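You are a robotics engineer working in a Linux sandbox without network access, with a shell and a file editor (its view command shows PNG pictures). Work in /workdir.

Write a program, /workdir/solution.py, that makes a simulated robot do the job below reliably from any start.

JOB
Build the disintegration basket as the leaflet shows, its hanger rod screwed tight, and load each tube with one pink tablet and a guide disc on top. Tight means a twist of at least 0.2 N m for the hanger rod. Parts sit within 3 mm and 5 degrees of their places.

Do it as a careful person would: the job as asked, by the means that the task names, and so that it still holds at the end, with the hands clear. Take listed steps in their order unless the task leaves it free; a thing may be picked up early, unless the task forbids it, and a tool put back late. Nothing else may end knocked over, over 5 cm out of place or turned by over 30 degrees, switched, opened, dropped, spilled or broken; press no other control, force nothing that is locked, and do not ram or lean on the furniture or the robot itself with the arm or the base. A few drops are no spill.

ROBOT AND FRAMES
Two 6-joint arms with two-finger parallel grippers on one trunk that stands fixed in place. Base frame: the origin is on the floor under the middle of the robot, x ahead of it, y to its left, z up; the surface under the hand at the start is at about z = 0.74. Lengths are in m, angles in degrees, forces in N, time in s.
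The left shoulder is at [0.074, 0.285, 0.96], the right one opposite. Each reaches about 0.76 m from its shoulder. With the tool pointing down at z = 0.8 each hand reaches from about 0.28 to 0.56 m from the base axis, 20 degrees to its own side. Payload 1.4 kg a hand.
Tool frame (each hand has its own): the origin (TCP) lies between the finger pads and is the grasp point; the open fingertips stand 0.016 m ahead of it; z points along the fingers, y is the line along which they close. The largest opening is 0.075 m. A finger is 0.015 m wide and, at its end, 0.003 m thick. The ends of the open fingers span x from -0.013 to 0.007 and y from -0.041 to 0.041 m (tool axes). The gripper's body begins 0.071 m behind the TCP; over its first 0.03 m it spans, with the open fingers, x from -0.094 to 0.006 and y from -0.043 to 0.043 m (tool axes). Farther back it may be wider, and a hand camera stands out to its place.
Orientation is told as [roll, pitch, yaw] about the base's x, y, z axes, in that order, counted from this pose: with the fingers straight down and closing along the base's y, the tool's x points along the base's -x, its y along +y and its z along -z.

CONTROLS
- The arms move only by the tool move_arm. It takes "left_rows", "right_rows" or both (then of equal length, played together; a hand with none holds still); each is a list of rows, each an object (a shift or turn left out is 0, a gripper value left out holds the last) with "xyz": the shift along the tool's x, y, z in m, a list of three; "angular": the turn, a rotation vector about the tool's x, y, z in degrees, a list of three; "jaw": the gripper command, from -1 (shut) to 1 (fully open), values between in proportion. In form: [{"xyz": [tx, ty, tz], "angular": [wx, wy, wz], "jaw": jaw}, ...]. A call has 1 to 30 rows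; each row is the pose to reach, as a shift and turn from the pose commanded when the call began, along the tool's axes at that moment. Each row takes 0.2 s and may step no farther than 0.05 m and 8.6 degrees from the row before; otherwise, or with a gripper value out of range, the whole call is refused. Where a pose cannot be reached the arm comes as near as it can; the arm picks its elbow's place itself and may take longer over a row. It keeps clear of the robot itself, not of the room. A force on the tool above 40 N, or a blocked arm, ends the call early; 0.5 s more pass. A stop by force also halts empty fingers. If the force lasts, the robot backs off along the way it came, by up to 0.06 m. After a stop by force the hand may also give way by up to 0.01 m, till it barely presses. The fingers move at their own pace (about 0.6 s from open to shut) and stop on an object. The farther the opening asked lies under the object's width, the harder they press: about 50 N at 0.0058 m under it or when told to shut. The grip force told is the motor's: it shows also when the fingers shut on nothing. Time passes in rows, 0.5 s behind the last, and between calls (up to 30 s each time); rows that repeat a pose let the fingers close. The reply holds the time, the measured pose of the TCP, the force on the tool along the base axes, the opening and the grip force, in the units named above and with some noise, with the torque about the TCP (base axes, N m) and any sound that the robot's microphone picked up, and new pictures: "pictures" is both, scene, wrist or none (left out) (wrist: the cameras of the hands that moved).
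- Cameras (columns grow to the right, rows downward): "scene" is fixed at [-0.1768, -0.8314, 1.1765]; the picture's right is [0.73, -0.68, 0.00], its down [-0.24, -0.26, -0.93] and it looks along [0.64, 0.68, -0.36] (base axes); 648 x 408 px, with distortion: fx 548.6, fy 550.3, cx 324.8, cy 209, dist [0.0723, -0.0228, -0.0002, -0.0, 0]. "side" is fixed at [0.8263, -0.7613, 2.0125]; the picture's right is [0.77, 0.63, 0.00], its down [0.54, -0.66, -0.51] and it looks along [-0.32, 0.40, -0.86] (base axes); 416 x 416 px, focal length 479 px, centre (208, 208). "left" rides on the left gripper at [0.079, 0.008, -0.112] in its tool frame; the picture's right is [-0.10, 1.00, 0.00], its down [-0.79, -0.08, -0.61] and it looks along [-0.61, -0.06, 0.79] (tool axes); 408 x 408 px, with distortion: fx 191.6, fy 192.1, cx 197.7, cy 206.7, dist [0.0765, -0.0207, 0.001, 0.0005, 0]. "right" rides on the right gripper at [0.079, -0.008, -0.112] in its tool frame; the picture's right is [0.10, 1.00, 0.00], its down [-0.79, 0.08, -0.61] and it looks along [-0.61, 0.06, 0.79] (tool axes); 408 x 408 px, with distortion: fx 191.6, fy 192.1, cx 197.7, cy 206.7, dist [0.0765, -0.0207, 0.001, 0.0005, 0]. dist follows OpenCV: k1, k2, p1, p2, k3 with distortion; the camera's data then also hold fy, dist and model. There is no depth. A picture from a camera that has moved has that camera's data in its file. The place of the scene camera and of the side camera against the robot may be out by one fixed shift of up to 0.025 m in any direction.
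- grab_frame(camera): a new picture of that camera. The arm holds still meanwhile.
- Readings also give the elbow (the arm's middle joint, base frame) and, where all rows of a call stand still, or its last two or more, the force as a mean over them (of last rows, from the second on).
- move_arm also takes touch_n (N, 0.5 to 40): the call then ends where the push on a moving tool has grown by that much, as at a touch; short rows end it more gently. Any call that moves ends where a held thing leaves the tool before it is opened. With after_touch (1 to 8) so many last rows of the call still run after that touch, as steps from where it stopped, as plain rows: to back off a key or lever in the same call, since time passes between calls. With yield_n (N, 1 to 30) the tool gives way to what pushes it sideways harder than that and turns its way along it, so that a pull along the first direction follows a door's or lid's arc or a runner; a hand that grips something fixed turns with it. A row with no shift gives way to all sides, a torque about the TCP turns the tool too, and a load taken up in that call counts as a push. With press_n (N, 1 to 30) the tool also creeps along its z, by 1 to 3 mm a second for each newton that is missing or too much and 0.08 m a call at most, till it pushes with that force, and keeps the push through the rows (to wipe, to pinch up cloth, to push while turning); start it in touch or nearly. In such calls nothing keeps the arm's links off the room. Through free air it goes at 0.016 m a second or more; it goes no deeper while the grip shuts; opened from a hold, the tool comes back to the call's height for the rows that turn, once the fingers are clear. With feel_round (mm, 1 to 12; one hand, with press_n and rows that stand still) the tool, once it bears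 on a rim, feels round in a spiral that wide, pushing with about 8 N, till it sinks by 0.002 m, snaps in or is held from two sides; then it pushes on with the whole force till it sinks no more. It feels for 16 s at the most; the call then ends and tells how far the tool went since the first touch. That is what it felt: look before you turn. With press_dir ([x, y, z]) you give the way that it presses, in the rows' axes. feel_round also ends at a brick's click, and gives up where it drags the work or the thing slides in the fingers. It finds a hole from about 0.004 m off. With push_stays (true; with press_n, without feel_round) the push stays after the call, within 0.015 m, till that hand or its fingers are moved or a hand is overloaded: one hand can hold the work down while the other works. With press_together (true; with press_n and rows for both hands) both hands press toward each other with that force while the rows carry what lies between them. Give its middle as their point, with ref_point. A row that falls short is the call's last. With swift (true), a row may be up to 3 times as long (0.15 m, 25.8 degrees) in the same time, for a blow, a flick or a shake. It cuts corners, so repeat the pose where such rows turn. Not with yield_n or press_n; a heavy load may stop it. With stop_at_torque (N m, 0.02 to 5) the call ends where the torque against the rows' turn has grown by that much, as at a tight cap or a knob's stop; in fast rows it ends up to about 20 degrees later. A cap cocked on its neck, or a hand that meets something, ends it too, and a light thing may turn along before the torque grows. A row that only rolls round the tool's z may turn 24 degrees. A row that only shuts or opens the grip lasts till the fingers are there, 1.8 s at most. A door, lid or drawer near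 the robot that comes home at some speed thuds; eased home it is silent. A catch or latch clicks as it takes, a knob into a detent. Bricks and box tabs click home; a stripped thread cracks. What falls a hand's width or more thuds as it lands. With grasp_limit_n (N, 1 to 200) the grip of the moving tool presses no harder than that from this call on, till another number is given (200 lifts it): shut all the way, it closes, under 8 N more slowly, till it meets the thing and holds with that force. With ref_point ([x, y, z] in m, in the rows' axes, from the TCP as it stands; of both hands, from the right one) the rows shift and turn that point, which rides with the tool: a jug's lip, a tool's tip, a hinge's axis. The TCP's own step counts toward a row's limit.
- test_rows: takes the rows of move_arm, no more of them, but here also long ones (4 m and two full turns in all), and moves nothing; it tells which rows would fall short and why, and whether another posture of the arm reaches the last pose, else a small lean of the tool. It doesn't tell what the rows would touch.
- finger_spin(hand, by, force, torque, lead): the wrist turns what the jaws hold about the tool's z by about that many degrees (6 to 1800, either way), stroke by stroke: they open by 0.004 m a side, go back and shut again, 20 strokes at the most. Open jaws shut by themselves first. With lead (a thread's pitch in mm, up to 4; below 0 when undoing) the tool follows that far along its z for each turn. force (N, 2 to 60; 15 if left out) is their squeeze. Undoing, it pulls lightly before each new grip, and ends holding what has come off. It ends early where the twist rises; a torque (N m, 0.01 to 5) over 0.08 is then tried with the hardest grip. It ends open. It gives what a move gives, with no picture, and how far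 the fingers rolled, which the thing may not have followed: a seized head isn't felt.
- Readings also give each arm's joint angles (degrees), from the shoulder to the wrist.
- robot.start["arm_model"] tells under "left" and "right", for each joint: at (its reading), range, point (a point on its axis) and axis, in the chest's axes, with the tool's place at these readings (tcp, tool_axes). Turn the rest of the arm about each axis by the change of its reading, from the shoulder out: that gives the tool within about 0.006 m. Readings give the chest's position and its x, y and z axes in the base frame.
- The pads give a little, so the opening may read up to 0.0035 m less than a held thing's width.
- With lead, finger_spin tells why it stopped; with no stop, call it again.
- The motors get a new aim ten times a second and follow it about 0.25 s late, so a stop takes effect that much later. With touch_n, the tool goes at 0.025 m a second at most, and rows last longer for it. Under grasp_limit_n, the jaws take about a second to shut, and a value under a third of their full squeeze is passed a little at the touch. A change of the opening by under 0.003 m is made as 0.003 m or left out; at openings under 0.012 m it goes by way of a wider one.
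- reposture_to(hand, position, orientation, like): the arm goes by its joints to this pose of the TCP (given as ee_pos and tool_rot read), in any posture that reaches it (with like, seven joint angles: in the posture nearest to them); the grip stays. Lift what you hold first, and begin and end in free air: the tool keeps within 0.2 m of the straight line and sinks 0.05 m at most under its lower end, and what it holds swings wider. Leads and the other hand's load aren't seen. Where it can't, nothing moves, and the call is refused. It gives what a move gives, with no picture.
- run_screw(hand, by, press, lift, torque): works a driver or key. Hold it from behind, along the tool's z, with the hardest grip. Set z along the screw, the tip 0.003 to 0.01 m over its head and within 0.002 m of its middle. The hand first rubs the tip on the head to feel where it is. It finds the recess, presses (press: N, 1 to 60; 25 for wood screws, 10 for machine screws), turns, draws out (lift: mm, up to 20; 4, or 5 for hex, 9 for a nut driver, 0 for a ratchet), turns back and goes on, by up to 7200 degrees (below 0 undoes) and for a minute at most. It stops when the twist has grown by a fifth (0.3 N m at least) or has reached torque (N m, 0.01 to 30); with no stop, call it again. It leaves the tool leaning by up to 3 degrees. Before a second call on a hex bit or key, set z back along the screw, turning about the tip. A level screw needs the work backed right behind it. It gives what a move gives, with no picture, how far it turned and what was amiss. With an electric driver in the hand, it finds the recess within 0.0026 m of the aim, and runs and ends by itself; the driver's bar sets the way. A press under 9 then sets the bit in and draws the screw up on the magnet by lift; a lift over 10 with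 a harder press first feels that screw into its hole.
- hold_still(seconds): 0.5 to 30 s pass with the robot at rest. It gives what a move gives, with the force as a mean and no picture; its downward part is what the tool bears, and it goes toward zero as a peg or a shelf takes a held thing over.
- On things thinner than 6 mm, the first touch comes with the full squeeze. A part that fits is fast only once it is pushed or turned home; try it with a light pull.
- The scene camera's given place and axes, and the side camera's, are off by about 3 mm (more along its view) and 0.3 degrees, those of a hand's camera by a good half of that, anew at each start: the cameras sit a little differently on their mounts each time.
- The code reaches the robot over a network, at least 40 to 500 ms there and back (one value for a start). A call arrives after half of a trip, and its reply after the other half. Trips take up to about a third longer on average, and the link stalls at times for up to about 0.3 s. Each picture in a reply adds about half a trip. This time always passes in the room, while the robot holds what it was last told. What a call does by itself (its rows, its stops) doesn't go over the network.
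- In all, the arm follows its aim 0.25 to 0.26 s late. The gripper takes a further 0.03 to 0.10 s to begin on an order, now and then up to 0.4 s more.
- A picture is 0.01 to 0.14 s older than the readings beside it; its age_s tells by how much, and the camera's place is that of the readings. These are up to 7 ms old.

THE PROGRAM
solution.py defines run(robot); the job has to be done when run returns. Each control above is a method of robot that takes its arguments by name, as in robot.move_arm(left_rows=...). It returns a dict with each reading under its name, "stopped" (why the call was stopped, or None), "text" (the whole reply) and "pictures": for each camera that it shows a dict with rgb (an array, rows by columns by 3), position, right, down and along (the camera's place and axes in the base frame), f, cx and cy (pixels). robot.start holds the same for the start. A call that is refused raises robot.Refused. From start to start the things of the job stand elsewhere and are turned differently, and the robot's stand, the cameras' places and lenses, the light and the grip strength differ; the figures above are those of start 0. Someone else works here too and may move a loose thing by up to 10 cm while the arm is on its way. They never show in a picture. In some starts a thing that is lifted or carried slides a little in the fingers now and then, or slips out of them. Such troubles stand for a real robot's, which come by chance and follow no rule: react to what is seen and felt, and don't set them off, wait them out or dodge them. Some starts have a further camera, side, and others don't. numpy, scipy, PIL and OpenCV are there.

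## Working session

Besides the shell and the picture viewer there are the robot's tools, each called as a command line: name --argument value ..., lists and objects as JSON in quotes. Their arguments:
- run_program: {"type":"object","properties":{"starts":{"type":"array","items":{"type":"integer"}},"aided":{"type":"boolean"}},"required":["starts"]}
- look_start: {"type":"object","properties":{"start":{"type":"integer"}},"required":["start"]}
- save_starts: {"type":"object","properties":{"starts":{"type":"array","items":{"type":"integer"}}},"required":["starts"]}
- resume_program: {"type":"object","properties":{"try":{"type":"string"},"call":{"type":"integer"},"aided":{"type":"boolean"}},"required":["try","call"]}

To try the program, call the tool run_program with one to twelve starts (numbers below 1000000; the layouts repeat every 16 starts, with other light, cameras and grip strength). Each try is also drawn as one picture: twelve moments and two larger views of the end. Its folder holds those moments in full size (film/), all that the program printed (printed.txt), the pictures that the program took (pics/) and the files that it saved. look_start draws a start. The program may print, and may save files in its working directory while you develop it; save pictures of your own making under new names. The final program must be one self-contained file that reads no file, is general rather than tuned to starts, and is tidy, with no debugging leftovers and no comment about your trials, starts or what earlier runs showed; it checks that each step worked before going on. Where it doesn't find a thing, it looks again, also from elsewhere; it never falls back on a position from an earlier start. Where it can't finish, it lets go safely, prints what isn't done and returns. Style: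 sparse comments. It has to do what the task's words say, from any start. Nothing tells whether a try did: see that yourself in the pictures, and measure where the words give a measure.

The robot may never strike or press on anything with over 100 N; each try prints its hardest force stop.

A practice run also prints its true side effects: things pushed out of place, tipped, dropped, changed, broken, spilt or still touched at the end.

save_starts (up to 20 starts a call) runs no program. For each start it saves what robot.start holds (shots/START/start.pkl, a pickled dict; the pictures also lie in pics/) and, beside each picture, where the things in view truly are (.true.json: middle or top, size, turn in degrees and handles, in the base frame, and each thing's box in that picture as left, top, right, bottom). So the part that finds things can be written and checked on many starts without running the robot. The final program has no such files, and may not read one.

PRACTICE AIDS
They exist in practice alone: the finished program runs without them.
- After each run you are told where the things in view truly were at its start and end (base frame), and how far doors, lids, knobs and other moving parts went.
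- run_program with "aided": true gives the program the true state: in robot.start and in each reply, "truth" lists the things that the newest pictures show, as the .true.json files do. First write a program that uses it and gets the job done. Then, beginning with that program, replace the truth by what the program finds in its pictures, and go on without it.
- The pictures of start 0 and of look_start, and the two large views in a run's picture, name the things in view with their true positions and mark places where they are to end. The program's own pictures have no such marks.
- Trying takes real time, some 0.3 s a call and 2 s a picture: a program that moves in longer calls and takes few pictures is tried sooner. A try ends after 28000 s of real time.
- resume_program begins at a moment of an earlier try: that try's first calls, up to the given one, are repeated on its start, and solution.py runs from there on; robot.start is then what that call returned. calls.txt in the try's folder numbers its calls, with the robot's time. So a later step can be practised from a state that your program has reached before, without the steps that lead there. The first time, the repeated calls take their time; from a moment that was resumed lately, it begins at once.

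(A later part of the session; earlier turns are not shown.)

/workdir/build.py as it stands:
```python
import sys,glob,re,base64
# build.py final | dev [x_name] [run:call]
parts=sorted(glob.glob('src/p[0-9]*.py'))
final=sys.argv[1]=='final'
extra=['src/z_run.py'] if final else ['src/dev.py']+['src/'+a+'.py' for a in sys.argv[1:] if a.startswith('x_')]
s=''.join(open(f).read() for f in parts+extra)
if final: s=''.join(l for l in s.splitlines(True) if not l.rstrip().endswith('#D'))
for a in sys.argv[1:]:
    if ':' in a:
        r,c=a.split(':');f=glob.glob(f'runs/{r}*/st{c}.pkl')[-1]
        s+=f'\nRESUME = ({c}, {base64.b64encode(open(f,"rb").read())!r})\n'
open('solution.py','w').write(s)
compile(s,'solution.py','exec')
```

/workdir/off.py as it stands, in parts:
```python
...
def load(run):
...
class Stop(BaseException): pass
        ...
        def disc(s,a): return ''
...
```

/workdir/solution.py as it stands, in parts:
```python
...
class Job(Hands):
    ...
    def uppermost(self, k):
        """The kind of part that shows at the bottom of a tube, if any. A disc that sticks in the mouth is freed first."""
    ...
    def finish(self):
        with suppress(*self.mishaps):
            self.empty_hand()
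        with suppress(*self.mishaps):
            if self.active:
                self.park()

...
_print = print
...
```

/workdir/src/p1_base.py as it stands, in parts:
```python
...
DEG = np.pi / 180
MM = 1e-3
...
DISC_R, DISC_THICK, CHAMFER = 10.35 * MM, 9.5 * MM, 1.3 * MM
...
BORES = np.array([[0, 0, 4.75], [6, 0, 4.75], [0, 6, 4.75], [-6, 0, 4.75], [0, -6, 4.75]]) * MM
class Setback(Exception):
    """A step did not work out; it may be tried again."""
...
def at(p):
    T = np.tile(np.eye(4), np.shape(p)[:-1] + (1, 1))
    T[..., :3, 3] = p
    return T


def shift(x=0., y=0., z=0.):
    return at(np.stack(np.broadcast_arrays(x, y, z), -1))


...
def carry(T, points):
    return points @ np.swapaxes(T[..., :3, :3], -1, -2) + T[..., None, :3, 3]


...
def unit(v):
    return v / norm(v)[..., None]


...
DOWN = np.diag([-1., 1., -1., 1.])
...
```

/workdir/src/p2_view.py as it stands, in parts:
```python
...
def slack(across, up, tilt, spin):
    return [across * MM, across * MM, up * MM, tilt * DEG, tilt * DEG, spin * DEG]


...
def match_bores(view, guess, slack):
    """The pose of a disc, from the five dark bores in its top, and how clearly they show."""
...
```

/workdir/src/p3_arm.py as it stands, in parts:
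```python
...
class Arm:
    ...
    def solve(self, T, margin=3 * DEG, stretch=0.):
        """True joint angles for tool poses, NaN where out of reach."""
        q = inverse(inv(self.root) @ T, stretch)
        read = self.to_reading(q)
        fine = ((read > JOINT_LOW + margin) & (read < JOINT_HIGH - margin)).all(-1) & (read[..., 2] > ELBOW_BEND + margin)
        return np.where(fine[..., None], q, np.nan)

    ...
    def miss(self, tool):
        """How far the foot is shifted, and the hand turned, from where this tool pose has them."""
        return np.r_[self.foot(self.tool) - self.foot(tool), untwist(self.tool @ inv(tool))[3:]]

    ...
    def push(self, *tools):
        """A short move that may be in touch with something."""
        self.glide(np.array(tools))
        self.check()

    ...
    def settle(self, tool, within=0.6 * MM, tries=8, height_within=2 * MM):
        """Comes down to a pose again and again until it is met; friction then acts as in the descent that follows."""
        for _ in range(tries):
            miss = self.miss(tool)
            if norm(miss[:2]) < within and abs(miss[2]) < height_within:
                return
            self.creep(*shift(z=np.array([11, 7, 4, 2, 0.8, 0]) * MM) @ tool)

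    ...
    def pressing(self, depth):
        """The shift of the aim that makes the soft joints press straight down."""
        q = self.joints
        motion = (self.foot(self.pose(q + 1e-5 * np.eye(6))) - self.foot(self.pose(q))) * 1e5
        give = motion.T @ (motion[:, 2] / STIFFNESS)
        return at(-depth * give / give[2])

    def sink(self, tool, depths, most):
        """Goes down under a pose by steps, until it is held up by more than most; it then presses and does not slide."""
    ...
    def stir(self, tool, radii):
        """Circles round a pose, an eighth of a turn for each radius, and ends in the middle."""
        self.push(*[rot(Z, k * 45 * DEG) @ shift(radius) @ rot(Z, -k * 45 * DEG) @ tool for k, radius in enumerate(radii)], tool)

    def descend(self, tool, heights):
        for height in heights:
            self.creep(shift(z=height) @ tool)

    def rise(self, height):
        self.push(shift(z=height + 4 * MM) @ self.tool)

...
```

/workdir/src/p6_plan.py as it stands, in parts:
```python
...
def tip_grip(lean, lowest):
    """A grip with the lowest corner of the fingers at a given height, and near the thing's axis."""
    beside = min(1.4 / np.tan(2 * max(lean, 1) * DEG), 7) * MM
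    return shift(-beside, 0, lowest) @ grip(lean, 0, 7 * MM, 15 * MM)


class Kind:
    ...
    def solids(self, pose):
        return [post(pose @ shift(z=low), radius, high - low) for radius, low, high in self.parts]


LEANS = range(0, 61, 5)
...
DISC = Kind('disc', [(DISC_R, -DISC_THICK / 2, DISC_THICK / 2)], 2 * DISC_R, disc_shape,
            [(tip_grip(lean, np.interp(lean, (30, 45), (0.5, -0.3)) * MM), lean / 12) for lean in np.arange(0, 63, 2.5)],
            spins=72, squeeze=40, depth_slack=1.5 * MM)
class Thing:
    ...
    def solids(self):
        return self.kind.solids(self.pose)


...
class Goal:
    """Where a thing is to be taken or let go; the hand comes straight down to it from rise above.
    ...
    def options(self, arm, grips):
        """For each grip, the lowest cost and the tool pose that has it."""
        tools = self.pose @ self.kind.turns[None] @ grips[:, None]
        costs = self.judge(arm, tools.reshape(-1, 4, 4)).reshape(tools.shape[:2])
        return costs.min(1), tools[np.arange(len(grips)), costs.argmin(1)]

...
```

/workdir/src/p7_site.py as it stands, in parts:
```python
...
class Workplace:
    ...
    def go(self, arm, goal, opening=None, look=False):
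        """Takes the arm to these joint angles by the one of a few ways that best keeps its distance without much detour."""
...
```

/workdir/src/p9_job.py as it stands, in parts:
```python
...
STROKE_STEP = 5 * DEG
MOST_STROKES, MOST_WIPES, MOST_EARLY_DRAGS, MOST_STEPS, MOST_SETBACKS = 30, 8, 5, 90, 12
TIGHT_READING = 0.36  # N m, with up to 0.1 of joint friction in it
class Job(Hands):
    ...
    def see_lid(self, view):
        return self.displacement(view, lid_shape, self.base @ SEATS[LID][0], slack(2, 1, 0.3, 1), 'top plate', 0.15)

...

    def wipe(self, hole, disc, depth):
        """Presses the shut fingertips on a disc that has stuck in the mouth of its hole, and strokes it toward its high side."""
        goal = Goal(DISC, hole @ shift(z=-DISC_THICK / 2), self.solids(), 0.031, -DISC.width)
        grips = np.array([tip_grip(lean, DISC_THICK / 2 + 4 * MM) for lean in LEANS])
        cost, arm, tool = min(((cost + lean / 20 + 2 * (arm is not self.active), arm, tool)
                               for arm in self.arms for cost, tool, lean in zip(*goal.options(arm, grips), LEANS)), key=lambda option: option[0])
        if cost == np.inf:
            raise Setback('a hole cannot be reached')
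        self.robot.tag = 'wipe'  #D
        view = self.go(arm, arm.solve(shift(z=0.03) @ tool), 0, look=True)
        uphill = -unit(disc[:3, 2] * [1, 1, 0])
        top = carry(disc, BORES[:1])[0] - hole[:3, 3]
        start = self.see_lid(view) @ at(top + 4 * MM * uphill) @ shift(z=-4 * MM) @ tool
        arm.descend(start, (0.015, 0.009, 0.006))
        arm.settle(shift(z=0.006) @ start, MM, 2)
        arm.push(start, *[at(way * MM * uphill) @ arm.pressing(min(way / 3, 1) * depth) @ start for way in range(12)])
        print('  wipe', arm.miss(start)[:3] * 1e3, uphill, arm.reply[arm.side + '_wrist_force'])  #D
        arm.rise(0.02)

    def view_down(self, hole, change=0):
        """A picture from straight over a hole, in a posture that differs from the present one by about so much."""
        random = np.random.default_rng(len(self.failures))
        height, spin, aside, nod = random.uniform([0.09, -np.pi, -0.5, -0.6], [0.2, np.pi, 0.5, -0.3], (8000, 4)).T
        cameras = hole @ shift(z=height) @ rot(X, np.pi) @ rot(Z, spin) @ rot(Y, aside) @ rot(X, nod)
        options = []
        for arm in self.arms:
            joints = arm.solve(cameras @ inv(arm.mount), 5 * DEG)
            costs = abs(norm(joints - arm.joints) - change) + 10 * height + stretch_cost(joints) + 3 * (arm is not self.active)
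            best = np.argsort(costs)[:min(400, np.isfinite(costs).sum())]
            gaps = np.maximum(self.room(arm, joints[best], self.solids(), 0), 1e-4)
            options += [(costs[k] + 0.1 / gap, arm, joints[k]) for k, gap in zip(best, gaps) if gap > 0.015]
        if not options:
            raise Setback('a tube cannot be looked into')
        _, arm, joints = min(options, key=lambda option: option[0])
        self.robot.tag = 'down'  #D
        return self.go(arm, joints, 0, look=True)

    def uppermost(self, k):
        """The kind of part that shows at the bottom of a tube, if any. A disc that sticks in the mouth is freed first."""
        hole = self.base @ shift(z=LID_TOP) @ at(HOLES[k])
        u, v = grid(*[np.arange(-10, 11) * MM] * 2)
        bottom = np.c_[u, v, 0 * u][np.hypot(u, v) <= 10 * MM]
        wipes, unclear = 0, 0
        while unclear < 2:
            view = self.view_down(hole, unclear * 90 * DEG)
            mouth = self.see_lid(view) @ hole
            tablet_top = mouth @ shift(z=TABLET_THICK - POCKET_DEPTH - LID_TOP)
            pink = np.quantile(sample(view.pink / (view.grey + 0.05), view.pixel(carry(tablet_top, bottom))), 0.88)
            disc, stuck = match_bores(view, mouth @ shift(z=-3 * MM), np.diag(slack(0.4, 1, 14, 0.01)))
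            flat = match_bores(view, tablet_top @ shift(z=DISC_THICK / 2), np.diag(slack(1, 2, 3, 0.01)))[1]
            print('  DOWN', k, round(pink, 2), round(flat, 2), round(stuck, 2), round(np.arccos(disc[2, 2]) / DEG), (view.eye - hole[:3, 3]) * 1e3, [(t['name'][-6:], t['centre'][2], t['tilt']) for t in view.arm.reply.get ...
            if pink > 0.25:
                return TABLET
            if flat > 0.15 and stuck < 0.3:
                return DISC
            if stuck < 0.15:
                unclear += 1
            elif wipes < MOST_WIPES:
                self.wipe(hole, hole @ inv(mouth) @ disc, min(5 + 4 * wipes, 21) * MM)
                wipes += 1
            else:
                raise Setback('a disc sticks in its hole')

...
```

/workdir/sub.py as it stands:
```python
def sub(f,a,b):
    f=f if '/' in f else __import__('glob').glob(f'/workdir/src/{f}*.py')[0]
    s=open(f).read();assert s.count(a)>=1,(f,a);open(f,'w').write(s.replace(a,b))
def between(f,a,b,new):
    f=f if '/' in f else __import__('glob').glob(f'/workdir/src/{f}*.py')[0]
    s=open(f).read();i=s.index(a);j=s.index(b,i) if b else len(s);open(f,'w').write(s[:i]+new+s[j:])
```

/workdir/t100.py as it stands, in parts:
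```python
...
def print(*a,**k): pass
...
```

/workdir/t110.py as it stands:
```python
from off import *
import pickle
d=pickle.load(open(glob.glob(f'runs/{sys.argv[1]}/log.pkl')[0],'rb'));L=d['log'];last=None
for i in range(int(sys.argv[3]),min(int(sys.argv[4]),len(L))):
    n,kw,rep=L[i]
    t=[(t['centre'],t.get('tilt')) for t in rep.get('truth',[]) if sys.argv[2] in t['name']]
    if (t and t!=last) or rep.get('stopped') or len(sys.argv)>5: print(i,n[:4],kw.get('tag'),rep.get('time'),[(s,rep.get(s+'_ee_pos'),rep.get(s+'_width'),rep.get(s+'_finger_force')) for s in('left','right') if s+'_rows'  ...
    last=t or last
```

View /workdir/o.png

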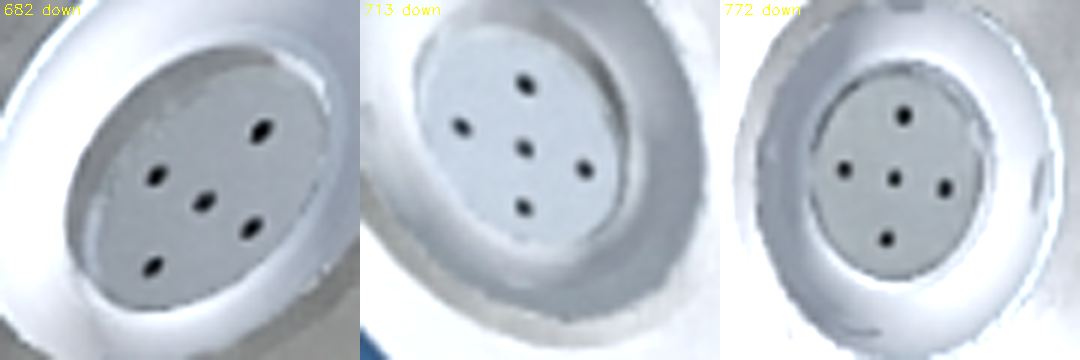

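```bash
cd /workdir; cp -r src src_bak13; cat > e.py <<'E'
from sub import *
between('p9','    def wipe(self, hole, disc, depth):','    def view_down(','''    def point_at(self, hole, aside):
        """Brings the shut fingertips to just over a spot in the mouth of a hole. Returns the arm and its pose at that spot."""
        goal = Goal(DISC, hole @ shift(z=-DISC_THICK / 2), self.solids(), 0.031, -DISC.width)
        grips = np.array([tip_grip(lean, DISC_THICK / 2 + 4 * MM) for lean in LEANS])
        cost, arm, tool = min(((cost + lean / 20 + 2 * (arm is not self.active), arm, tool)
                               for arm in self.arms for cost, tool, lean in zip(*goal.options(arm, grips), LEANS)), key=lambda option: option[0])
        if cost == np.inf:
            raise Setback('a hole cannot be reached')
        self.robot.tag = 'wipe'  #D
        view = self.go(arm, arm.solve(shift(z=0.03) @ tool), 0, look=True)
        spot = self.see_lid(view) @ at(aside) @ shift(z=-4 * MM) @ tool
        arm.descend(spot, (0.015, 0.009, 0.006))
        arm.settle(shift(z=0.006) @ spot, MM, 2)
        return arm, spot

    def wipe(self, hole, disc, depth):
        """Presses on a disc that has stuck in the mouth of its hole, and strokes it toward its high side."""
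        uphill = -unit(disc[:3, 2] * [1, 1, 0])
        arm, start = self.point_at(hole, carry(disc, BORES[:1])[0] - hole[:3, 3] + 4 * MM * uphill)
        arm.push(start, *[at(way * MM * uphill) @ arm.pressing(min(way / 3, 1) * depth) @ start for way in range(12)])
        print('  wipe', arm.miss(start)[:3] * 1e3, uphill, arm.reply[arm.side + '_wrist_force'])  #D
        arm.rise(0.02)

    def jog(self, hole, radius):
        """Rubs round in a hole. That shakes the tube, so that a disc that has landed askew in it falls flat."""
        arm, start = self.point_at(hole, np.zeros(3))
        arm.sink(start, np.arange(0, 8, 2) * MM, 3 * MM)
        for _ in range(2):
            arm.stir(arm.pressing(3 * MM) @ at(arm.miss(start)[:3]) @ start, np.full(16, radius))
        print('  wipe jog', arm.miss(start)[:3] * 1e3, arm.reply[arm.side + '_wrist_force'])  #D
        arm.rise(0.025)

''')
sub('p9',"A disc that sticks in the mouth is freed first.","A disc that sticks or lies askew is seen to first.")
sub('p9',"        wipes, unclear = 0, 0\n        while unclear < 2:","        wipes, jogs, unclear = 0, 0, 0\n        while unclear < 2:")
sub('p9',"""            print('  DOWN', k, round(pink, 2), round(flat, 2),""","""            tilted, askew = match_bores(view, tablet_top @ shift(z=9 * MM), np.diag(slack(0.5, 2, 25, 0.01)))
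            print('  ASKEW', round(askew - flat, 2), round(np.arccos(tilted[2, 2]) / DEG))  #D
            print('  DOWN', k, round(pink, 2), round(flat, 2),""")
sub('p9',"""            if flat > 0.15 and stuck < 0.3:
                return DISC
            if stuck < 0.15:
""","""            if stuck < 0.3 and askew > max(flat + 0.04, 0.15) and tilted[2, 2] > 0.5:
                if jogs == MOST_JOGS:
                    return None
                self.jog(hole, (4 + jogs) * MM)
                jogs += 1
            elif stuck < 0.3 and flat > 0.15:
                return DISC
            elif stuck < 0.15:
""")
sub('p9',"MOST_STROKES, MOST_WIPES, MOST_EARLY_DRAGS, MOST_STEPS, MOST_SETBACKS = 30, 8, 5, 90, 12","MOST_STROKES, MOST_WIPES, MOST_JOGS, MOST_EARLY_DRAGS, MOST_STEPS, MOST_SETBACKS = 30, 8, 6, 5, 90, 12")
E
python e.py; grep -nE -B14 -A6 "SETB" runs/053_start137/dbg.txt | cut -c1-170 | head -70; python t110.py 053_start137 XX 0 2000 | cut -c1-260
```

```text
709-   glide [ -3.5    0.84 -10.25   0.08   0.72  -0.24] lead [10.29  0.3  10.29 -0.04 -2.    0.76] 0.13 [10.1, -0.8, 0.6] 
710-  sight tablet 0.68 19 [ 0.3  -0.29  0.86] 2.4
711-   glide [-4.82  1.7  -9.29  0.17  0.69 -0.09] lead [12.91 -0.33 16.   -0.11 -2.55  0.94] 0.05 [7.6, -0.5, -2.4] 
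712-   glide [-1.58  1.56 -1.69  0.06 -0.    0.16] lead [16.   -2.04 16.   -0.23 -3.06  1.01] 0.0 [-2.4, 0.2, -1.0] 
713-   glide [-2.33  0.81 -5.61  0.12  0.29  0.16] lead [16.   -3.22 16.   -0.23 -3.06  1.01] 0.0 [-8.3, 2.1, 2.3] 
714-   glide [-1.16  0.21 -2.52  0.05 -0.1   0.16] lead [16.   -3.83 16.   -0.23 -3.06  1.01] 0.0 [-4.5, 1.6, 1.0] 
715-   glide [-2.9  -0.17 -4.81  0.13  0.29  0.16] lead [16.   -3.99 16.   -0.23 -3.06  1.01] 0.0 [-12.8, 1.9, 0.9] 
716-   glide [-1.54 -0.45 -3.27  0.09  0.09  0.11] lead [16.   -1.32 16.   -0.23 -3.06  1.01] 0.14 [1.2, 0.6, -0.4] 
717-   glide [-1.2  -0.26 -0.65  0.11 -0.21  0.16] lead [16.   -1.32 16.   -0.23 -3.06  1.01] 0.16 [-4.5, 0.7, -0.5] 
718-   glide [ 0.35 -0.52  0.74  0.04 -0.61  0.16] lead [16.   -1.32 16.   -0.23 -3.06  1.01] 0.17 [-5.8, 0.7, 0.4] 
719-   glide [ 0.77 -0.55  1.93  0.05 -0.61  0.19] lead [16.   -1.32 16.   -0.23 -3.06  1.01] 0.14 [6.8, -1.2, 1.3] 
720-  tips -2.724077018871676 [ 0.77 -0.55 -4.07]
721-  width 0.0086 0.1
722-   glide [-12.69   3.27 -34.04   0.35   3.26   0.09] lead [16.   -1.32 16.   -0.23 -3.06  1.01] 0.3 [-8.2, 0.8, 0.7] stopped in row 6 (right hand): the force on the t
723:SETBACK the right arm was stopped: stopped in row 6 (right hand): the force on the tool passed its limit at 40 N (the readings are from after the stop); the commanded
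724-DUMP 627
725-   glide [ -3.02   1.17 -26.65   0.3    0.75   0.16] lead [16.   -1.32 16.   -0.23 -3.06  1.01] 0.05 [6.7, -0.8, -1.8] stopped in row 5 (right hand): the force on the
726-  go right 5 28 0 [ 305. -398.  980.] [-22.   7.  96.  77.  -0.  -0.]
727-  go right 1 6 -35 [ 323. -278.  980.] [ 5.  7. 96. 77. -0. -0.]
728-  go right 1 6 -30 [ 277. -152.  980.] [35.  7. 96. 77. -0. -0.]
729-  go right 1 8 -28 [411. -30. 980.] [38. 36. 56. 74. -1. -0.]
--
777-  go right 38 24 -16 [ 426. -328.  809.] [-4. 38. 93. 49. -0.  1.]
778-  sight disc 1.0 28 [ 0.68 -0.72  0.28] 0.1
779-   glide [ 0.9   0.03  0.3  -0.33 -0.35 -0.02] lead [-0.76  0.54 -5.49  0.    0.    0.  ] 0.0 [0.6, 1.0, 1.1] 
780-   glide [-0.65 -0.67  0.17 -0.31 -0.25 -0.02] lead [-1.43  0.51 -5.71  0.    0.    0.  ] 0.0 [-0.3, 0.0, 0.7] 
781-   glide [-0.55 -0.64 -0.18 -0.32 -0.24 -0.14] lead [-0.83  2.44 -5.84  0.    0.    0.  ] 0.22 [0.3, 1.3, 1.3] 
782-  sight disc 0.86 24 [0.09 0.33 0.05] 0.2
783-   glide [ 0.22 -0.49 -0.27 -0.14 -0.45 -0.09] lead [-0.39  3.3  -5.7   0.    0.    0.  ] 0.27 [-2.2, -0.8, 0.7] 
784-   glide [ 0.6  -0.51  1.09 -0.15 -0.55 -0.12] lead [-0.54  3.83 -5.49  0.    0.    0.  ] 0.3 [0.3, -0.8, 1.1] 
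785-   glide [-0.19  0.25 -0.03 -0.16 -0.54 -0.12] lead [-0.99  4.21 -6.31  0.    0.    0.  ] 0.3 [0.2, 0.4, 0.1] 
786-   glide [-0.14  0.25  0.36 -0.16 -0.54 -0.13] lead [-0.85  4.03 -6.29  0.    0.    0.  ] 0.21 [-0.7, -0.9, 0.5] 
787-   glide [-1.01  0.21  1.87 -0.11 -0.15  0.08] lead [-0.23  1.17 -2.    0.    0.    0.  ] 0.0 [-0.5, 1.3, -0.3] 
788-  tips 7.087970891143515 [-1.01  0.21  1.87]
789-  width 0.0 38.8
790-   glide [-1.22  0.21 -1.91  0.02  0.18  0.02] lead [-0.23  1.17 -2.    0.    0.    0.  ] 0.08 [0.7, 0.1, -1.0] 
791:SETBACK the disc was missed call 687
792-DUMP 687
793-   glide [-2.52  0.31 -2.32 -0.   -0.02 -0.02] lead [-0.23  1.17 -2.    0.    0.    0.  ] 0.1 [1.3, 0.7, -1.1] 
794-  go right 1 8 -35 [ 321. -344.  980.] [-10.   7.  96.  77.  -0.  -0.]
795-  go right 1 6 -35 [ 312. -223.  980.] [17.  7. 96. 77. -0. -0.]
796-  go right 5 16 -4 [ 240. -109.  980.] [47.  7. 96. 77. -1. -0.]
797-  go right 4 16 -3 [344.  39. 980.] [50. 36. 56. 74. -1. -0.]
464 move knob 1049.0 [('right', [0.4996, -0.1028, 0.8862], 0.0243, 51.2)] []  stopped in row 9 (right hand): the torque grew by the amount
627 move at 1378.9 [('right', [0.7117, -0.3889, 0.773], 0.0216, 0.0)] []  stopped in row 6 (right hand): the force on the tool passed 
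628 move at 1380.5 [('right', [0.7084, -0.3906, 0.7801], 0.0216, 0.0)] []  stopped in row 5 (right hand): the force on the tool passed 
```

```bash
cd /workdir; sed -n 700,708p runs/053_start137/dbg.txt | cut -c1-200; grep -E "FETCH|DRAG|^TABLET|^tablet" runs/053_start137/dbg.txt | cut -c1-200; cat > t122.py <<'E'
from off import *
import pickle
d=pickle.load(open(glob.glob('runs/053_start137/log.pkl')[0],'rb'));L=d['log']
for i in range(618,631):
    n,kw,rep=L[i]
    if 'time' in rep: print(i,n[:4],rep['right_ee_pos'],rep['right_joint angles'],rep['right_wrist_force'],[(t['centre'],t['tilt']) for t in rep.get('truth',[]) if 'tablet' in t['name'] and t['centre'][0]>.68])
print(L[627][2]['text'][:600]);print(np.array([r['xyz'] for r in L[627][1]['right_rows']])*1e3)
E
python t122.py | cut -c1-250; cat runs/053_start137/printed.txt | tail -5 | cut -c1-300
```

```text
  top plate 0.36 33 [-0.16 -0.06 -0.27] [-0.03 -0.17  0.47]
  DOWN 1 0.47 0.13 0.03 35 [ 0.3  -0.72 95.94] [('tablet', 0.763, 0)]
DUMP 605
TABLET 2 [ 710.36 -394.39  743.05] ('right', 7.2, True, 40, 40) call 605
  go left 23 34 -29 [ 229.  401. 1000.] [ 30.  -5. 106.  80.  -0.  -0.]
  go right 2 25 -16 [ 706. -394.  792.] [-8. 76. 31. 33.  1.  2.]
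  sight tablet 0.96 27 [ 5.93 -1.54  0.98] -0.4
   glide [ -9.38   1.16 -12.4    0.18   1.81  -0.57] lead [-0.69 -0.88 -0.2   0.    0.    0.  ] 0.0 [-36.9, 4.9, 2.3] 
   glide [-4.84  0.21 -1.6  -0.13  0.86 -0.43] lead [ 6.34 -1.75  9.09 -0.14 -1.36  0.43] 0.04 [-14.9, 1.6, 1.6] 
tablet [(0.95, 710, -394, 742), (0.9, 483, -293, 743), (0.85, 291, -277, 744), (0.79, 469, -8, 743), (0.79, 311, -153, 744), (0.75, 455, -226, 742)]
tablet [(0.99, 292, -276, 745), (0.99, 311, -153, 744), (0.95, 455, -226, 743), (0.92, 483, -293, 743), (0.92, 469, -8, 744), (0.79, 710, -394, 743)]
TABLET 5 [ 311.24 -152.6   743.12] ('right', 3.9, True, 20, 20) call 468
TABLET 4 [ 483.32 -292.78  743.12] ('right', 4.2, True, 15, 15) call 495
TABLET 0 [ 454.62 -226.11  743.14] ('right', 4.4, True, 15, 15) call 519
TABLET 3 [ 291.86 -276.49  743.06] ('right', 4.7, True, 0, 0) call 549
TABLET 1 [469.03  -7.92 743.06] ('left', 5.3, True, 30, 30) call 574
TABLET 2 [ 710.36 -394.39  743.05] ('right', 7.2, True, 40, 40) call 605
tablet [(0.95, 718, -396, 741)]
TABLET 2 [ 718.26 -396.28  743.14] ('right', 7.6, True, 45, 45) call 644
618 move [0.7217, -0.3969, 0.7744] [-8.0, 81.9, 0.0, 26.4, 27.6, 91.7, 1.2] [-4.5, 1.6, 1.0] [([0.721, -0.394, 0.743], 0)]
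619 move [0.72, -0.3973, 0.77] [-8.1, 82.0, 0.0, 26.9, 27.3, 91.6, 1.2] [-12.8, 1.9, 0.9] [([0.721, -0.394, 0.743], 0)]
620 move [0.7216, -0.3959, 0.7696] [-7.9, 82.6, 0.0, 25.9, 27.5, 91.6, 1.2] [1.2, 0.6, -0.4] [([0.721, -0.394, 0.743], 0)]
621 move [0.7219, -0.3955, 0.7703] [-7.9, 82.1, 0.0, 27.0, 26.6, 91.6, 1.2] [-4.5, 0.7, -0.5] [([0.721, -0.394, 0.743], 0)]
622 move [0.7234, -0.3957, 0.7698] [-7.9, 82.5, 0.0, 26.4, 26.4, 91.6, 1.2] [-5.8, 0.7, 0.4] [([0.721, -0.394, 0.743], 0)]
623 move [0.7238, -0.396, 0.769] [-7.9, 83.0, 0.0, 25.7, 26.7, 91.6, 1.2] [6.8, -1.2, 1.3] [([0.721, -0.394, 0.743], 0)]
625 move [0.7256, -0.3972, 0.7712] [-8.0, 82.5, 0.0, 26.4, 25.8, 91.6, 1.2] [13.3, -1.7, 0.0] [([0.728, -0.396, 0.743], 0)]
626 move [0.7238, -0.3933, 0.769] [-7.9, 82.4, 0.0, 26.9, 26.0, 91.0, 1.5] [6.5, -1.5, 1.4] [([0.728, -0.396, 0.743], 0)]
627 move [0.7117, -0.3889, 0.773] [-7.6, 80.6, 0.0, 27.8, 30.1, 91.1, 1.4] [-8.2, 0.8, 0.7] [([0.728, -0.396, 0.743], 0)]
628 move [0.7084, -0.3906, 0.7801] [-7.9, 80.0, 0.0, 27.2, 32.3, 90.8, 1.4] [6.7, -0.8, -1.8] [([0.728, -0.396, 0.743], 0)]
629 move [0.3354, -0.4101, 0.9795] [-21.3, 10.0, 0.0, 93.2, 71.5, 90.8, -0.5] [3.7, -0.7, 2.2] [([0.728, -0.396, 0.743], 0)]
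630 move [0.3146, -0.4056, 0.9816] [-22.0, 6.9, 0.0, 96.4, 73.0, 90.7, -0.7] [-1.3, 1.1, -1.7] [([0.728, -0.396, 0.743], 0)]
time: 1378.9
left_ee_pos: [0.2389, 0.4051, 0.9988]
left_tool_rot: [-0.4, -0.9, 28.2]
left_wrist_force: [0.5, 0.3, 0.8]
left_torque: [0.01, 0.01, 0.03]
left_width: 0.0
left_finger_force: 28.1
left_joint angles: [-30.3, -5.2, 0.0, 105.1, 79.2, 89.5, -2.1]
left_elbow: [0.057, 0.298, 1.223]
right_ee_pos: [0.7117, -0.3889, 0.773]
right_tool_rot: [0.2, -41.4, -9.5]
right_wrist_force: [-8.2, 0.8, 0.7]
right_torque: [0.02, -0.06, 0.0]
right_width: 0.0216
right_finger_force: 0.0
right_joint angles: [-7.6, 80.6, 0.0, 27.8, 30.1, 91.1, 1.4]
right_elbow: [0.3378, -0.3371, 1.003]
right joints allow a turn 
[[ -6.03   0.28  -5.54]
 [-11.98   0.55 -11.14]
 [-17.81   0.82 -16.8 ]
 [-23.54   1.1  -22.52]
 [-29.15   1.37 -28.29]
 [-29.15   1.37 -28.29]]
undone []
```

```bash
cd /workdir; cat src/p6_plan.py
```

```text
# ---------------------------------------------------------------- what stands on the bench

class Solid:
    """A box about its middle, or a cylinder along its z. One that does not bear only marks room to keep out of."""

    def __init__(self, pose, size, is_round=False, bears=True):
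        self.pose, self.half, self.is_round, self.bears = pose, np.array(size) / 2, is_round, bears

    def distance(self, points):
        local = abs((points - self.pose[:3, 3]) @ self.pose[:3, :3])
        x, y, z = local[..., 0] - self.half[0], local[..., 1] - self.half[1], local[..., 2] - self.half[2]
        if self.is_round:
            x, y = np.hypot(local[..., 0], local[..., 1]) - self.half[0], -1.
        outside = np.sqrt(np.maximum(x, 0) ** 2 + np.maximum(y, 0) ** 2 + np.maximum(z, 0) ** 2)
        return outside + np.minimum(np.maximum(np.maximum(x, y), z), 0)


def block(foot, length, width, height, bears=True):
    return Solid(foot @ shift(z=height / 2), (length, width, height), bears=bears)


def post(foot, radius, height):
    return Solid(foot @ shift(z=height / 2), (2 * radius, 2 * radius, height), True)


def clearance(solids, tools, balls, far=0.03):
    """For each tool pose, the smallest gap (up to far) between balls that ride on it and the bench or the solids."""
    points = carry(tools, balls[:, :3])
    gap = np.minimum((points[..., 2] - balls[:, 3]).min(-1) - TABLE, far)
    for group in np.array_split(np.argsort(balls[:, 2]), min(4, len(balls))):
        middle = balls[group, :3].mean(0)
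        bound = (norm(balls[group, :3] - middle) + balls[group, 3]).max()
        middles = carry(tools, middle[None])[..., 0, :]
        for solid in solids:
            near = solid.distance(middles) < bound + gap
            if near.any():
                gap[near] = np.minimum(gap[near], (solid.distance(points[near][:, group]) - balls[group, 3]).min(-1))
    return gap


def sight_room(solids, place, toward):
    """How widely the line of sight that leaves a place in some direction passes the solids."""
    line = place + unit(toward)[..., None, :] * np.arange(0.025, 0.09, 0.008)[:, None]
    return np.minimum.reduce([solid.distance(line).min(-1) for solid in solids])


def grip(lean, height, ahead=0., deep=9 * MM):
    """The tool in a thing's frame: the point (ahead, deep) of the fingers lies on the thing's axis at this height."""
    return shift(z=height) @ facing(0, lean * DEG) @ shift(-ahead, 0, -deep)


def tip_grip(lean, lowest):
    """A grip with the lowest corner of the fingers at a given height, and near the thing's axis."""
    beside = min(1.4 / np.tan(2 * max(lean, 1) * DEG), 7) * MM
    return shift(-beside, 0, lowest) @ grip(lean, 0, 7 * MM, 15 * MM)


class Kind:
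    """A kind of part: its cylinders (radius, bottom, top), how it looks, and the grips that suit it, each with a cost.
    The jaws close on it to shut at the least, so that a tablet on its edge is not crushed."""

    def __init__(self, name, parts, width, shape, grips, spins=24, reversible=True, lift=0.035, squeeze=25, shut=0.,
                 depth_slack=0.15 * MM, turn_slack=DEG):
        self.name, self.parts, self.width, self.shape = name, parts, width, shape
        self.lift, self.squeeze, self.shut = lift, squeeze, shut
        self.depth_slack, self.turn_slack = depth_slack, turn_slack
        self.apart = 0.05 if not reversible else 0.85 * width
        self.bottom, self.top = min(low for _, low, _ in parts), max(high for _, _, high in parts)
        self.grips, self.grip_costs = map(np.array, zip(*grips))
        self.turns = rot(Z, np.arange(spins) * 2 * np.pi / spins)
        if reversible:
            self.turns = np.vstack([self.turns, rot(X, np.pi) @ self.turns])
        rings = [circle((0, 0, z), radius, 8 + 10 * (radius > 0.02), np.zeros(3))[0] for radius, low, high in parts
                 for z in np.linspace(low, high, int((high - low) / 0.02) + 2)]
        self.balls = np.pad(np.vstack(rings), ((0, 0), (0, 1)))

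    def solids(self, pose):
        return [post(pose @ shift(z=low), radius, high - low) for radius, low, high in self.parts]


LEANS = range(0, 61, 5)
TUBE = Kind('tube', [(TUBE_R, -TUBE_LEN / 2, TUBE_LEN / 2)], 2 * TUBE_R, tube_shape,
            [(grip(lean, TUBE_LEN / 2 - depth * MM), cost) for lean in range(-70, 76, 5)
             for depth, cost in ((2, 1.5), (12, 0), (26, 0.3)) if lean > 0 or lean % 10 == 0]
            + [(grip(lean, TUBE_LEN / 2, 0, deep * MM), 3 * deep - 22) for lean in (76, 79) for deep in range(9, 15)],
            spins=36, turn_slack=3 * DEG)
LID = Kind('top plate', [(PLATE_R, -LID_THICK, 0), (HUB_R, 0, HUB_HEIGHT)], 2 * HUB_R, lid_shape,
           [(rot(Z, spin * DEG) @ tip_grip(lean, 2.5 * MM), 0) for lean in LEANS for spin in range(0, 60, 10)],
           spins=6, reversible=False, depth_slack=MM, turn_slack=3 * DEG)
ROD = Kind('rod', [(ROD_R, -ROD_LEN, KNOB_HEIGHT + BUTTON_HEIGHT), (KNOB_R, 0, KNOB_HEIGHT)], 2 * KNOB_R, rod_shape,
           [(grip(lean, 9 * MM), 0) for lean in LEANS], spins=36, reversible=False, lift=0.05, squeeze=50, turn_slack=0.5 * DEG)
TABLET = Kind('tablet', [(TABLET_R, -TABLET_THICK / 2, TABLET_THICK / 2)], 2 * TABLET_R, tablet_shape,
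              [(tip_grip(lean, -1.7 * MM), 0) for lean in LEANS], spins=36, squeeze=20, shut=7.5 * MM)
DISC = Kind('disc', [(DISC_R, -DISC_THICK / 2, DISC_THICK / 2)], 2 * DISC_R, disc_shape,
            [(tip_grip(lean, np.interp(lean, (30, 45), (0.5, -0.3)) * MM), lean / 12) for lean in np.arange(0, 63, 2.5)],
            spins=72, squeeze=40, depth_slack=1.5 * MM)


class Thing:
    def __init__(self, kind, pose, merit=1.):
        self.kind, self.pose, self.merit = kind, pose, merit
        self.in_lee = None  # whether the basket, once it stands, puts it out of easy reach

    @property
    def place(self):
        return self.pose[:3, 3]

    @property
    def solids(self):
        return self.kind.solids(self.pose)


def furniture(plan, base, things):
    """The stand, the racks, the leaflet and other blocks on the bench."""
    foot = base @ shift(z=TABLE - PLATE_Z)
    solids = [block(foot, 0.14, 0.14, 0.012), block(foot, 0.112, 0.112, 0.019), post(foot, PLATE_R, PLATE_Z - TABLE),
              post(base, 0.004, 0.016)]
    for pose, length, width in itertools.islice(plan.patches(plan.fuse(lambda view: np.float32(is_blue(view.colour)), TABLE + 0.008) > 0.5, 0.04), 1):
        solids += [block(pose, length, width, 0.008), block(pose, length - 0.045, width - 0.045, 0.015, False)]
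    discs = [thing.place for thing in things if thing.kind is DISC]
    rack = find_disc_rack(plan, discs)
    if rack is not None:
        rail = RAIL_OFFSET * np.sign(sum(np.sign((disc - rack[:3, 3]) @ rack[:3, 1]) for disc in discs) + 0.5)
        solids += [block(rack, *DISC_RACK), block(rack @ shift(y=rail), DISC_RACK[0], 0.017, 0.014),
                   block(rack @ shift(y=-rail), DISC_RACK[0], 0.012, 0.014)]
    leaflet = find_leaflet_foot(plan)
    if leaflet is not None:
        solids.append(block(leaflet @ rot(Y, 28 * DEG) @ shift(0.1, 0, -0.01), 0.2, 0.45, 0.32, False))
    places = plan.point(*np.indices(plan.shape), TABLE)
    dark = cv2.morphologyEx(np.uint8(plan.fuse('grey', TABLE + 0.004) < 0.76), cv2.MORPH_CLOSE, np.ones((7, 7))) > 0
    dark &= (np.minimum.reduce([solid.distance(places) for solid in solids]) > 0.03) & (abs(carry(inv(foot), places)[..., 0]) < 0.19)
    blocks = [block(pose, length, width, 0.1, False) for pose, length, width in plan.patches(dark, 0.04) if max(length, width) > 0.11]
    solids += [solid for solid in blocks if all(solid.distance(thing.place) > 0 for thing in things)]
    return solids


# ---------------------------------------------------------------- planning

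BODY = [block(shift(-0.02), 0.32, 0.44, 1.4), block(shift(), 0.325, 0.87, 0.92),
        *(post(shift(0.06, y), 0.075, 1.01) for y in (-0.3, 0.3))]
FOREARM_BALLS = np.array([[0, 0, -z, 0.04] for z in (0, 0.05, 0.1)])


def stretch_cost(q):
    """High where the elbow is nearly straight, and the arm follows its aim badly."""
    return (20 * DEG / (q[..., 2] - ELBOW_BEND)) ** 1.5


class Goal:
    """Where a thing is to be taken or let go; the hand comes straight down to it from rise above.
    After failures, other postures are preferred."""

    def __init__(self, kind, pose, solids, rise, gape, sight_cost=0, failures=0, most_lean=np.pi):
        self.kind, self.pose, self.solids, self.rise, self.gape = kind, pose, solids, rise, gape
        self.sight_cost, self.most_lean = sight_cost, most_lean
        self.whim, self.taste = min(2 * failures, 4), np.random.default_rng(failures).normal(0, 1.5, 6)
        self.tables = {}

    def judge(self, arm, tools):
        """The cost of each tool pose: infinite where it is out of reach or something is in the way."""
        costs = np.full(len(tools), np.inf)
        q, q_above = arm.solve(tools), arm.solve(shift(z=self.rise) @ tools)
        which = np.flatnonzero(~np.isnan(q + q_above).any(-1) & (-tools[:, 2, 2] >= np.cos(self.most_lean)))
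        hand = hand_balls(self.kind.width + self.gape)
        solids = self.solids + BODY
        which = which[clearance(solids + self.kind.solids(self.pose), tools[which], hand, 0.001) > 0.5 * MM]
        shut = hand_balls(max(self.kind.width + min(self.gape, -1.5 * MM), 0))
        which = which[clearance(self.solids, tools[which], shut, 0.001) > 0.5 * MM]
        hand = np.vstack([hand, shut[shut[:, 0] == FINGERTIP[0]]])
        lifts = shift(z=np.r_[0.006, np.arange(0.025, self.rise + 0.015, 0.025)])
        gap = clearance(solids, lifts[:, None] @ tools[which], hand, 0.012).min(0)
        body_gap = clearance(solids, lifts[:, None] @ tools[which], PALM, 0.025).min(0)
        body_gap = np.minimum(body_gap, clearance(self.solids, arm.root @ link_frames(q[which])[1], FOREARM_BALLS))
        q, stretch = q[which], np.maximum(stretch_cost(q), stretch_cost(q_above))[which]
        eye = (tools[which] @ arm.mount)[:, :3, 3] - self.pose[:3, 3]
        cost = (0.008 / np.maximum(gap, 1e-4) + 0.02 / np.maximum(body_gap, 1e-4) + stretch
                + (abs(q[:, 4:]) / [1.3, 1.7]).sum(1) ** 2 + 2 * np.maximum(0.5 - unit(eye)[:, 2], 0) / 0.3)
        cost += self.sight_cost * np.clip(1.5 - 2.5 * sight_room(solids, self.pose[:3, 3], eye) / self.kind.width, 0, 1)
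        cost += self.whim * np.cos(q @ self.taste) ** 2
        costs[which] = np.where((gap > 1 * MM) & (body_gap > 4 * MM), cost, np.inf)
        return costs

    def options(self, arm, grips):
        """For each grip, the lowest cost and the tool pose that has it."""
        tools = self.pose @ self.kind.turns[None] @ grips[:, None]
        costs = self.judge(arm, tools.reshape(-1, 4, 4)).reshape(tools.shape[:2])
        return costs.min(1), tools[np.arange(len(grips)), costs.argmin(1)]

    def table(self, arm):
        if arm not in self.tables:
            self.tables[arm] = self.options(arm, self.kind.grips)
        return self.tables[arm]


def best_leg(arms, start, end):
    """The best way to carry a thing from one goal to another in one grip."""
    legs = []
    for arm in arms:
        (there, picks), (back, places) = start.table(arm), end.table(arm)
        costs = there + back + start.kind.grip_costs
        k = costs.argmin()
        legs.append(SimpleNamespace(cost=costs[k], arm=arm, pick=picks[k], place=places[k], end=end))
    return min(legs, key=lambda leg: leg.cost)


def first_leg(arms, start, end, rests):
    """The first leg of the cheapest journey, which may set the thing down once or twice to take it anew."""
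    best = best_leg(arms, start, end)
    cost, stop_cost = best.cost, 6
    if cost > 14:
        firsts = [leg for leg in (best_leg(arms, start, rest) for rest in rests) if leg.cost < np.inf]
        lasts = [(best_leg(arms, rest, end).cost, rest) for rest in rests]
        for leg in firsts:
            onward = min(last + (0 if rest is leg.end else stop_cost + best_leg(arms, leg.end, rest).cost)
                         for last, rest in lasts)
            if leg.cost + stop_cost + onward < cost:
                best, cost = leg, leg.cost + stop_cost + onward
    return best if cost < np.inf else None


def odd_leg(arms, start, rests, random):
    """The best leg to a rest among many grips that lie a little beside the usual ones, if there is any."""
    short = 0 if start.kind is TUBE and is_upright(start.pose) else 4.5 * MM  # a short grip would topple a tube
    beside = random.uniform([-3 * MM, 0, -short, 0, -3 * DEG, 0], [3 * MM, 0, 0, 0, 3 * DEG, 0], (2500, 6))
    usual = random.choice(len(start.kind.grips), len(beside))
    grips = rot(Z, random.uniform(0, 10 * DEG, len(beside))) @ start.kind.grips[usual] @ twist(beside)
    legs = []
    for arm in arms:
        there, picks = start.options(arm, grips)
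        there += start.kind.grip_costs[usual] + norm(beside[:, :3]) / MM
        best = np.argsort(there)[:20]
        for rest in rests:
            back, places = rest.options(arm, grips[best])
            legs += [SimpleNamespace(cost=there[k] + cost, arm=arm, pick=picks[k], place=place, end=rest)
                     for k, cost, place in zip(best, back, places) if there[k] + cost < np.inf]
    return min(legs, key=lambda leg: leg.cost, default=None)


def free_spots(arms, solids, base, count=4):
    """Open places on the bench in easy reach of an arm."""
    u, v = grid(np.arange(-0.18, 0.1, 0.015), np.arange(-0.45, 0.45, 0.015))
    places = carry(base, np.c_[u, v, 0 * u + TABLE - PLATE_Z])
    room = np.minimum.reduce([solid.distance(places) for solid in solids + BODY])
    reach = np.array([norm((places - arm.root[:3, 3])[:, :2]) for arm in arms])
    merit = np.minimum(room, 0.08) - 0.4 * np.maximum(abs(reach - 0.38).min(0) - 0.05, 0) - 0.03 * reach.max(0)
    spots = []
    for k in np.argsort(-merit):
        if len(spots) < count and room[k] > 0.03 and all(norm(places[k] - spot) > 0.09 for spot in spots):
            spots.append(places[k])
    return spots


def rests_for(kind, spots, solids):
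    """Ways to set a thing down for a new grip."""
    height = -kind.bottom
    poses = [at(spot) @ shift(z=height + drop) for spot in spots for drop in ((0, 0.009) if height < 0.006 else (0,))]
    if kind is TUBE:
        poses += [lying(spot + [0, 0, TUBE_R], turn * DEG) for spot in spots for turn in range(0, 180, 30)]
    return [Goal(kind, pose, solids, kind.lift, 0.01) for pose in poses
            if min(solid.distance(carry(pose, kind.balls[:, :3])).min() for solid in solids) > 0.012]
```

```bash
cd /workdir; python build.py final; cp solution.py final_try.py; python -m pyflakes solution.py 2>&1 | head; grep -nE "print\(|\.tag|#D|robot\.(n|dump|setback|disc)|_tb|_sys|truth|open\(" solution.py | cut -c1-160; wc solution.py; awk 'length>140' solution.py | wc -l; cat > src/x_jig.py <<'E'


def main(job):
    _print(job.uppermost(4).name, job.uppermost(0).name)
    job.finish()
E
python build.py dev x_jig 053_start149:1145
```

```text
python3.13: No module named pyflakes
2201:        print('Stopped:', error)
2203:    print('Not done: ' + '; '.join(job.undone()) if job.undone() else 'The basket is built and loaded.')
  2203  14086 111444 solution.py
12
```

resume_program --try "053_start149" --call 1145 --aided true

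```text
start 149: the program ran to its end; ended at 2971 s after 20 calls; force stops 0; side effects: none; picture: runs/055_start149/film.png
truly, at the start (base frame, m): basket tube middle [0.432, 0.055, 0.779], turned 114.0 degrees; pink test tablet middle [0.371, -0.474, 0.743], turned 2.0 degrees; guide disc middle [0.553, -0.216, 0.759], turned -94.0 degrees; basket tube middle [0.708, 0.024, 0.753], turned -176.0 degrees; pink test tablet middle [0.474, -0.058, 0.746], turned -90.0 degrees; guide disc middle [0.55, -0.262, 0.759], turned -94.0 degrees; basket tube middle [0.664, -0.142, 0.779], turned 58.0 degrees; pink test tablet middle [0.714, -0.255, 0.743], turned 175.0 degrees; guide disc middle [0.547, -0.308, 0.759], turned -94.0 degrees; basket tube middle [0.738, 0.158, 0.753], turned -53.0 degrees; pink test tablet middle [0.371, -0.235, 0.743], turned 53.0 degrees; guide disc middle [0.544, -0.354, 0.759], turned -94.0 degrees; basket tube middle [0.577, 0.341, 0.779], turned -168.0 degrees; pink test tablet middle [0.406, -0.365, 0.743], turned -32.0 degrees; guide disc middle [0.54, -0.4, 0.759], turned -94.0 degrees; basket tube middle [0.373, -0.09, 0.779], turned 16.0 degrees
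truly, at the end (base frame, m): basket tube middle [0.576, -0.044, 0.799], turned 134.0 degrees; guide disc middle [0.576, -0.076, 0.771], turned -43.0 degrees; basket tube middle [0.549, -0.091, 0.799], turned 153.0 degrees; guide disc middle [0.522, -0.075, 0.771], turned -68.0 degrees; basket tube middle [0.522, -0.075, 0.799], turned 131.0 degrees; guide disc middle [0.549, -0.09, 0.771], turned 2.0 degrees; basket tube middle [0.576, -0.075, 0.799], turned 5.0 degrees; top plate middle [0.549, -0.06, 0.845], turned 90.0 degrees; hanger rod middle [0.55, -0.06, 0.83], turned -73.0 degrees; collection cup middle [0.4, 0.476, 0.746], turned -90.0 degrees; collection cup middle [0.4, 0.548, 0.746], turned -90.0 degrees; collection cup middle [0.472, 0.476, 0.746], turned -90.0 degrees; collection cup middle [0.4, 0.62, 0.746], turned -90.0 degrees; collection cup middle [0.472, 0.548, 0.746], turned -90.0 degrees; tablet board middle [0.515, -0.329, 0.747], turned -94.0 degrees; throat elbow middle [0.589, 0.45, 0.808], turned -90.0 degrees
disc disc
```

```bash
cd /workdir; python build.py final; cat > t123.py <<'E'
import ast,re,collections
s=open('solution.py').read();t=ast.parse(s)
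words=collections.Counter(re.findall(r'[A-Za-z_]\w*',s))
for n in ast.walk(t):
    if isinstance(n,(ast.FunctionDef,ast.ClassDef)) and words[n.name]<2: print('unused def',n.name)
    if isinstance(n,ast.Attribute) and isinstance(n.ctx,ast.Store) and words[n.attr]<2: print('unused attr',n.attr,n.lineno)
for n in t.body:
    for m in ast.walk(n) if isinstance(n,(ast.Assign,ast.Import,ast.ImportFrom)) else []:
        nm=m.id if isinstance(m,ast.Name) and isinstance(m.ctx,ast.Store) else (m.asname or m.name) if isinstance(m,ast.alias) else None
        if nm and words[nm]<2: print('unused',nm)
for f in ast.walk(t):
    if isinstance(f,ast.FunctionDef):
        st={m.id for m in ast.walk(f) if isinstance(m,ast.Name) and isinstance(m.ctx,ast.Store)}|{a.arg for a in f.args.args}
        ld={m.id for m in ast.walk(f) if isinstance(m,ast.Name) and isinstance(m.ctx,ast.Load)}
        if st-ld-{'_','self'}: print(f.name,st-ld-{'_','self'})
E
python t123.py; grep -nE "#" solution.py | grep -v -- "# ------" | cut -c1-200; sed -n 1,16p solution.py; awk 'length>140{print FNR": "length}' solution.py | tr '\n' ' '
```

```text
unused def run
fingertip_shape {'eye'}
365:    GLOW = 0.3  # pixels by which bright faces may look larger than they are
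774:    # per arm: pose of the root, joint offsets, pose of the camera on its mount
1121:        self.in_lee = None  # whether the basket, once it stands, puts it out of easy reach
1242:    short = 0 if start.kind is TUBE and is_upright(start.pose) else 4.5 * MM  # a short grip would topple a tube
1289:OWN_WIDTH = 0.45  # to either side of the stand; what lies farther out is likely somebody else's
1766:TIGHT_READING = 0.36  # N m, with up to 0.1 of joint friction in it
2117:                self.mark_fitted(ROD, 0)  # it may have dropped into the bore; tighten() will feel that
"""Builds the disintegration basket and loads its tubes, guided by the two hand cameras.

Poses are 4x4 matrices in the base frame, lengths in metres, angles in radians.
"""
import copy
import itertools
from contextlib import suppress
from functools import cached_property
from types import SimpleNamespace

import cv2
import numpy as np
from scipy import ndimage
from scipy.optimize import least_squares
from scipy.spatial.transform import Rotation

480: 141 920: 151 984: 144 1137: 150 1357: 145 1572: 142 1625: 160 1661: 142 1804: 145 1845: 141 2025: 145 2150: 141 
```

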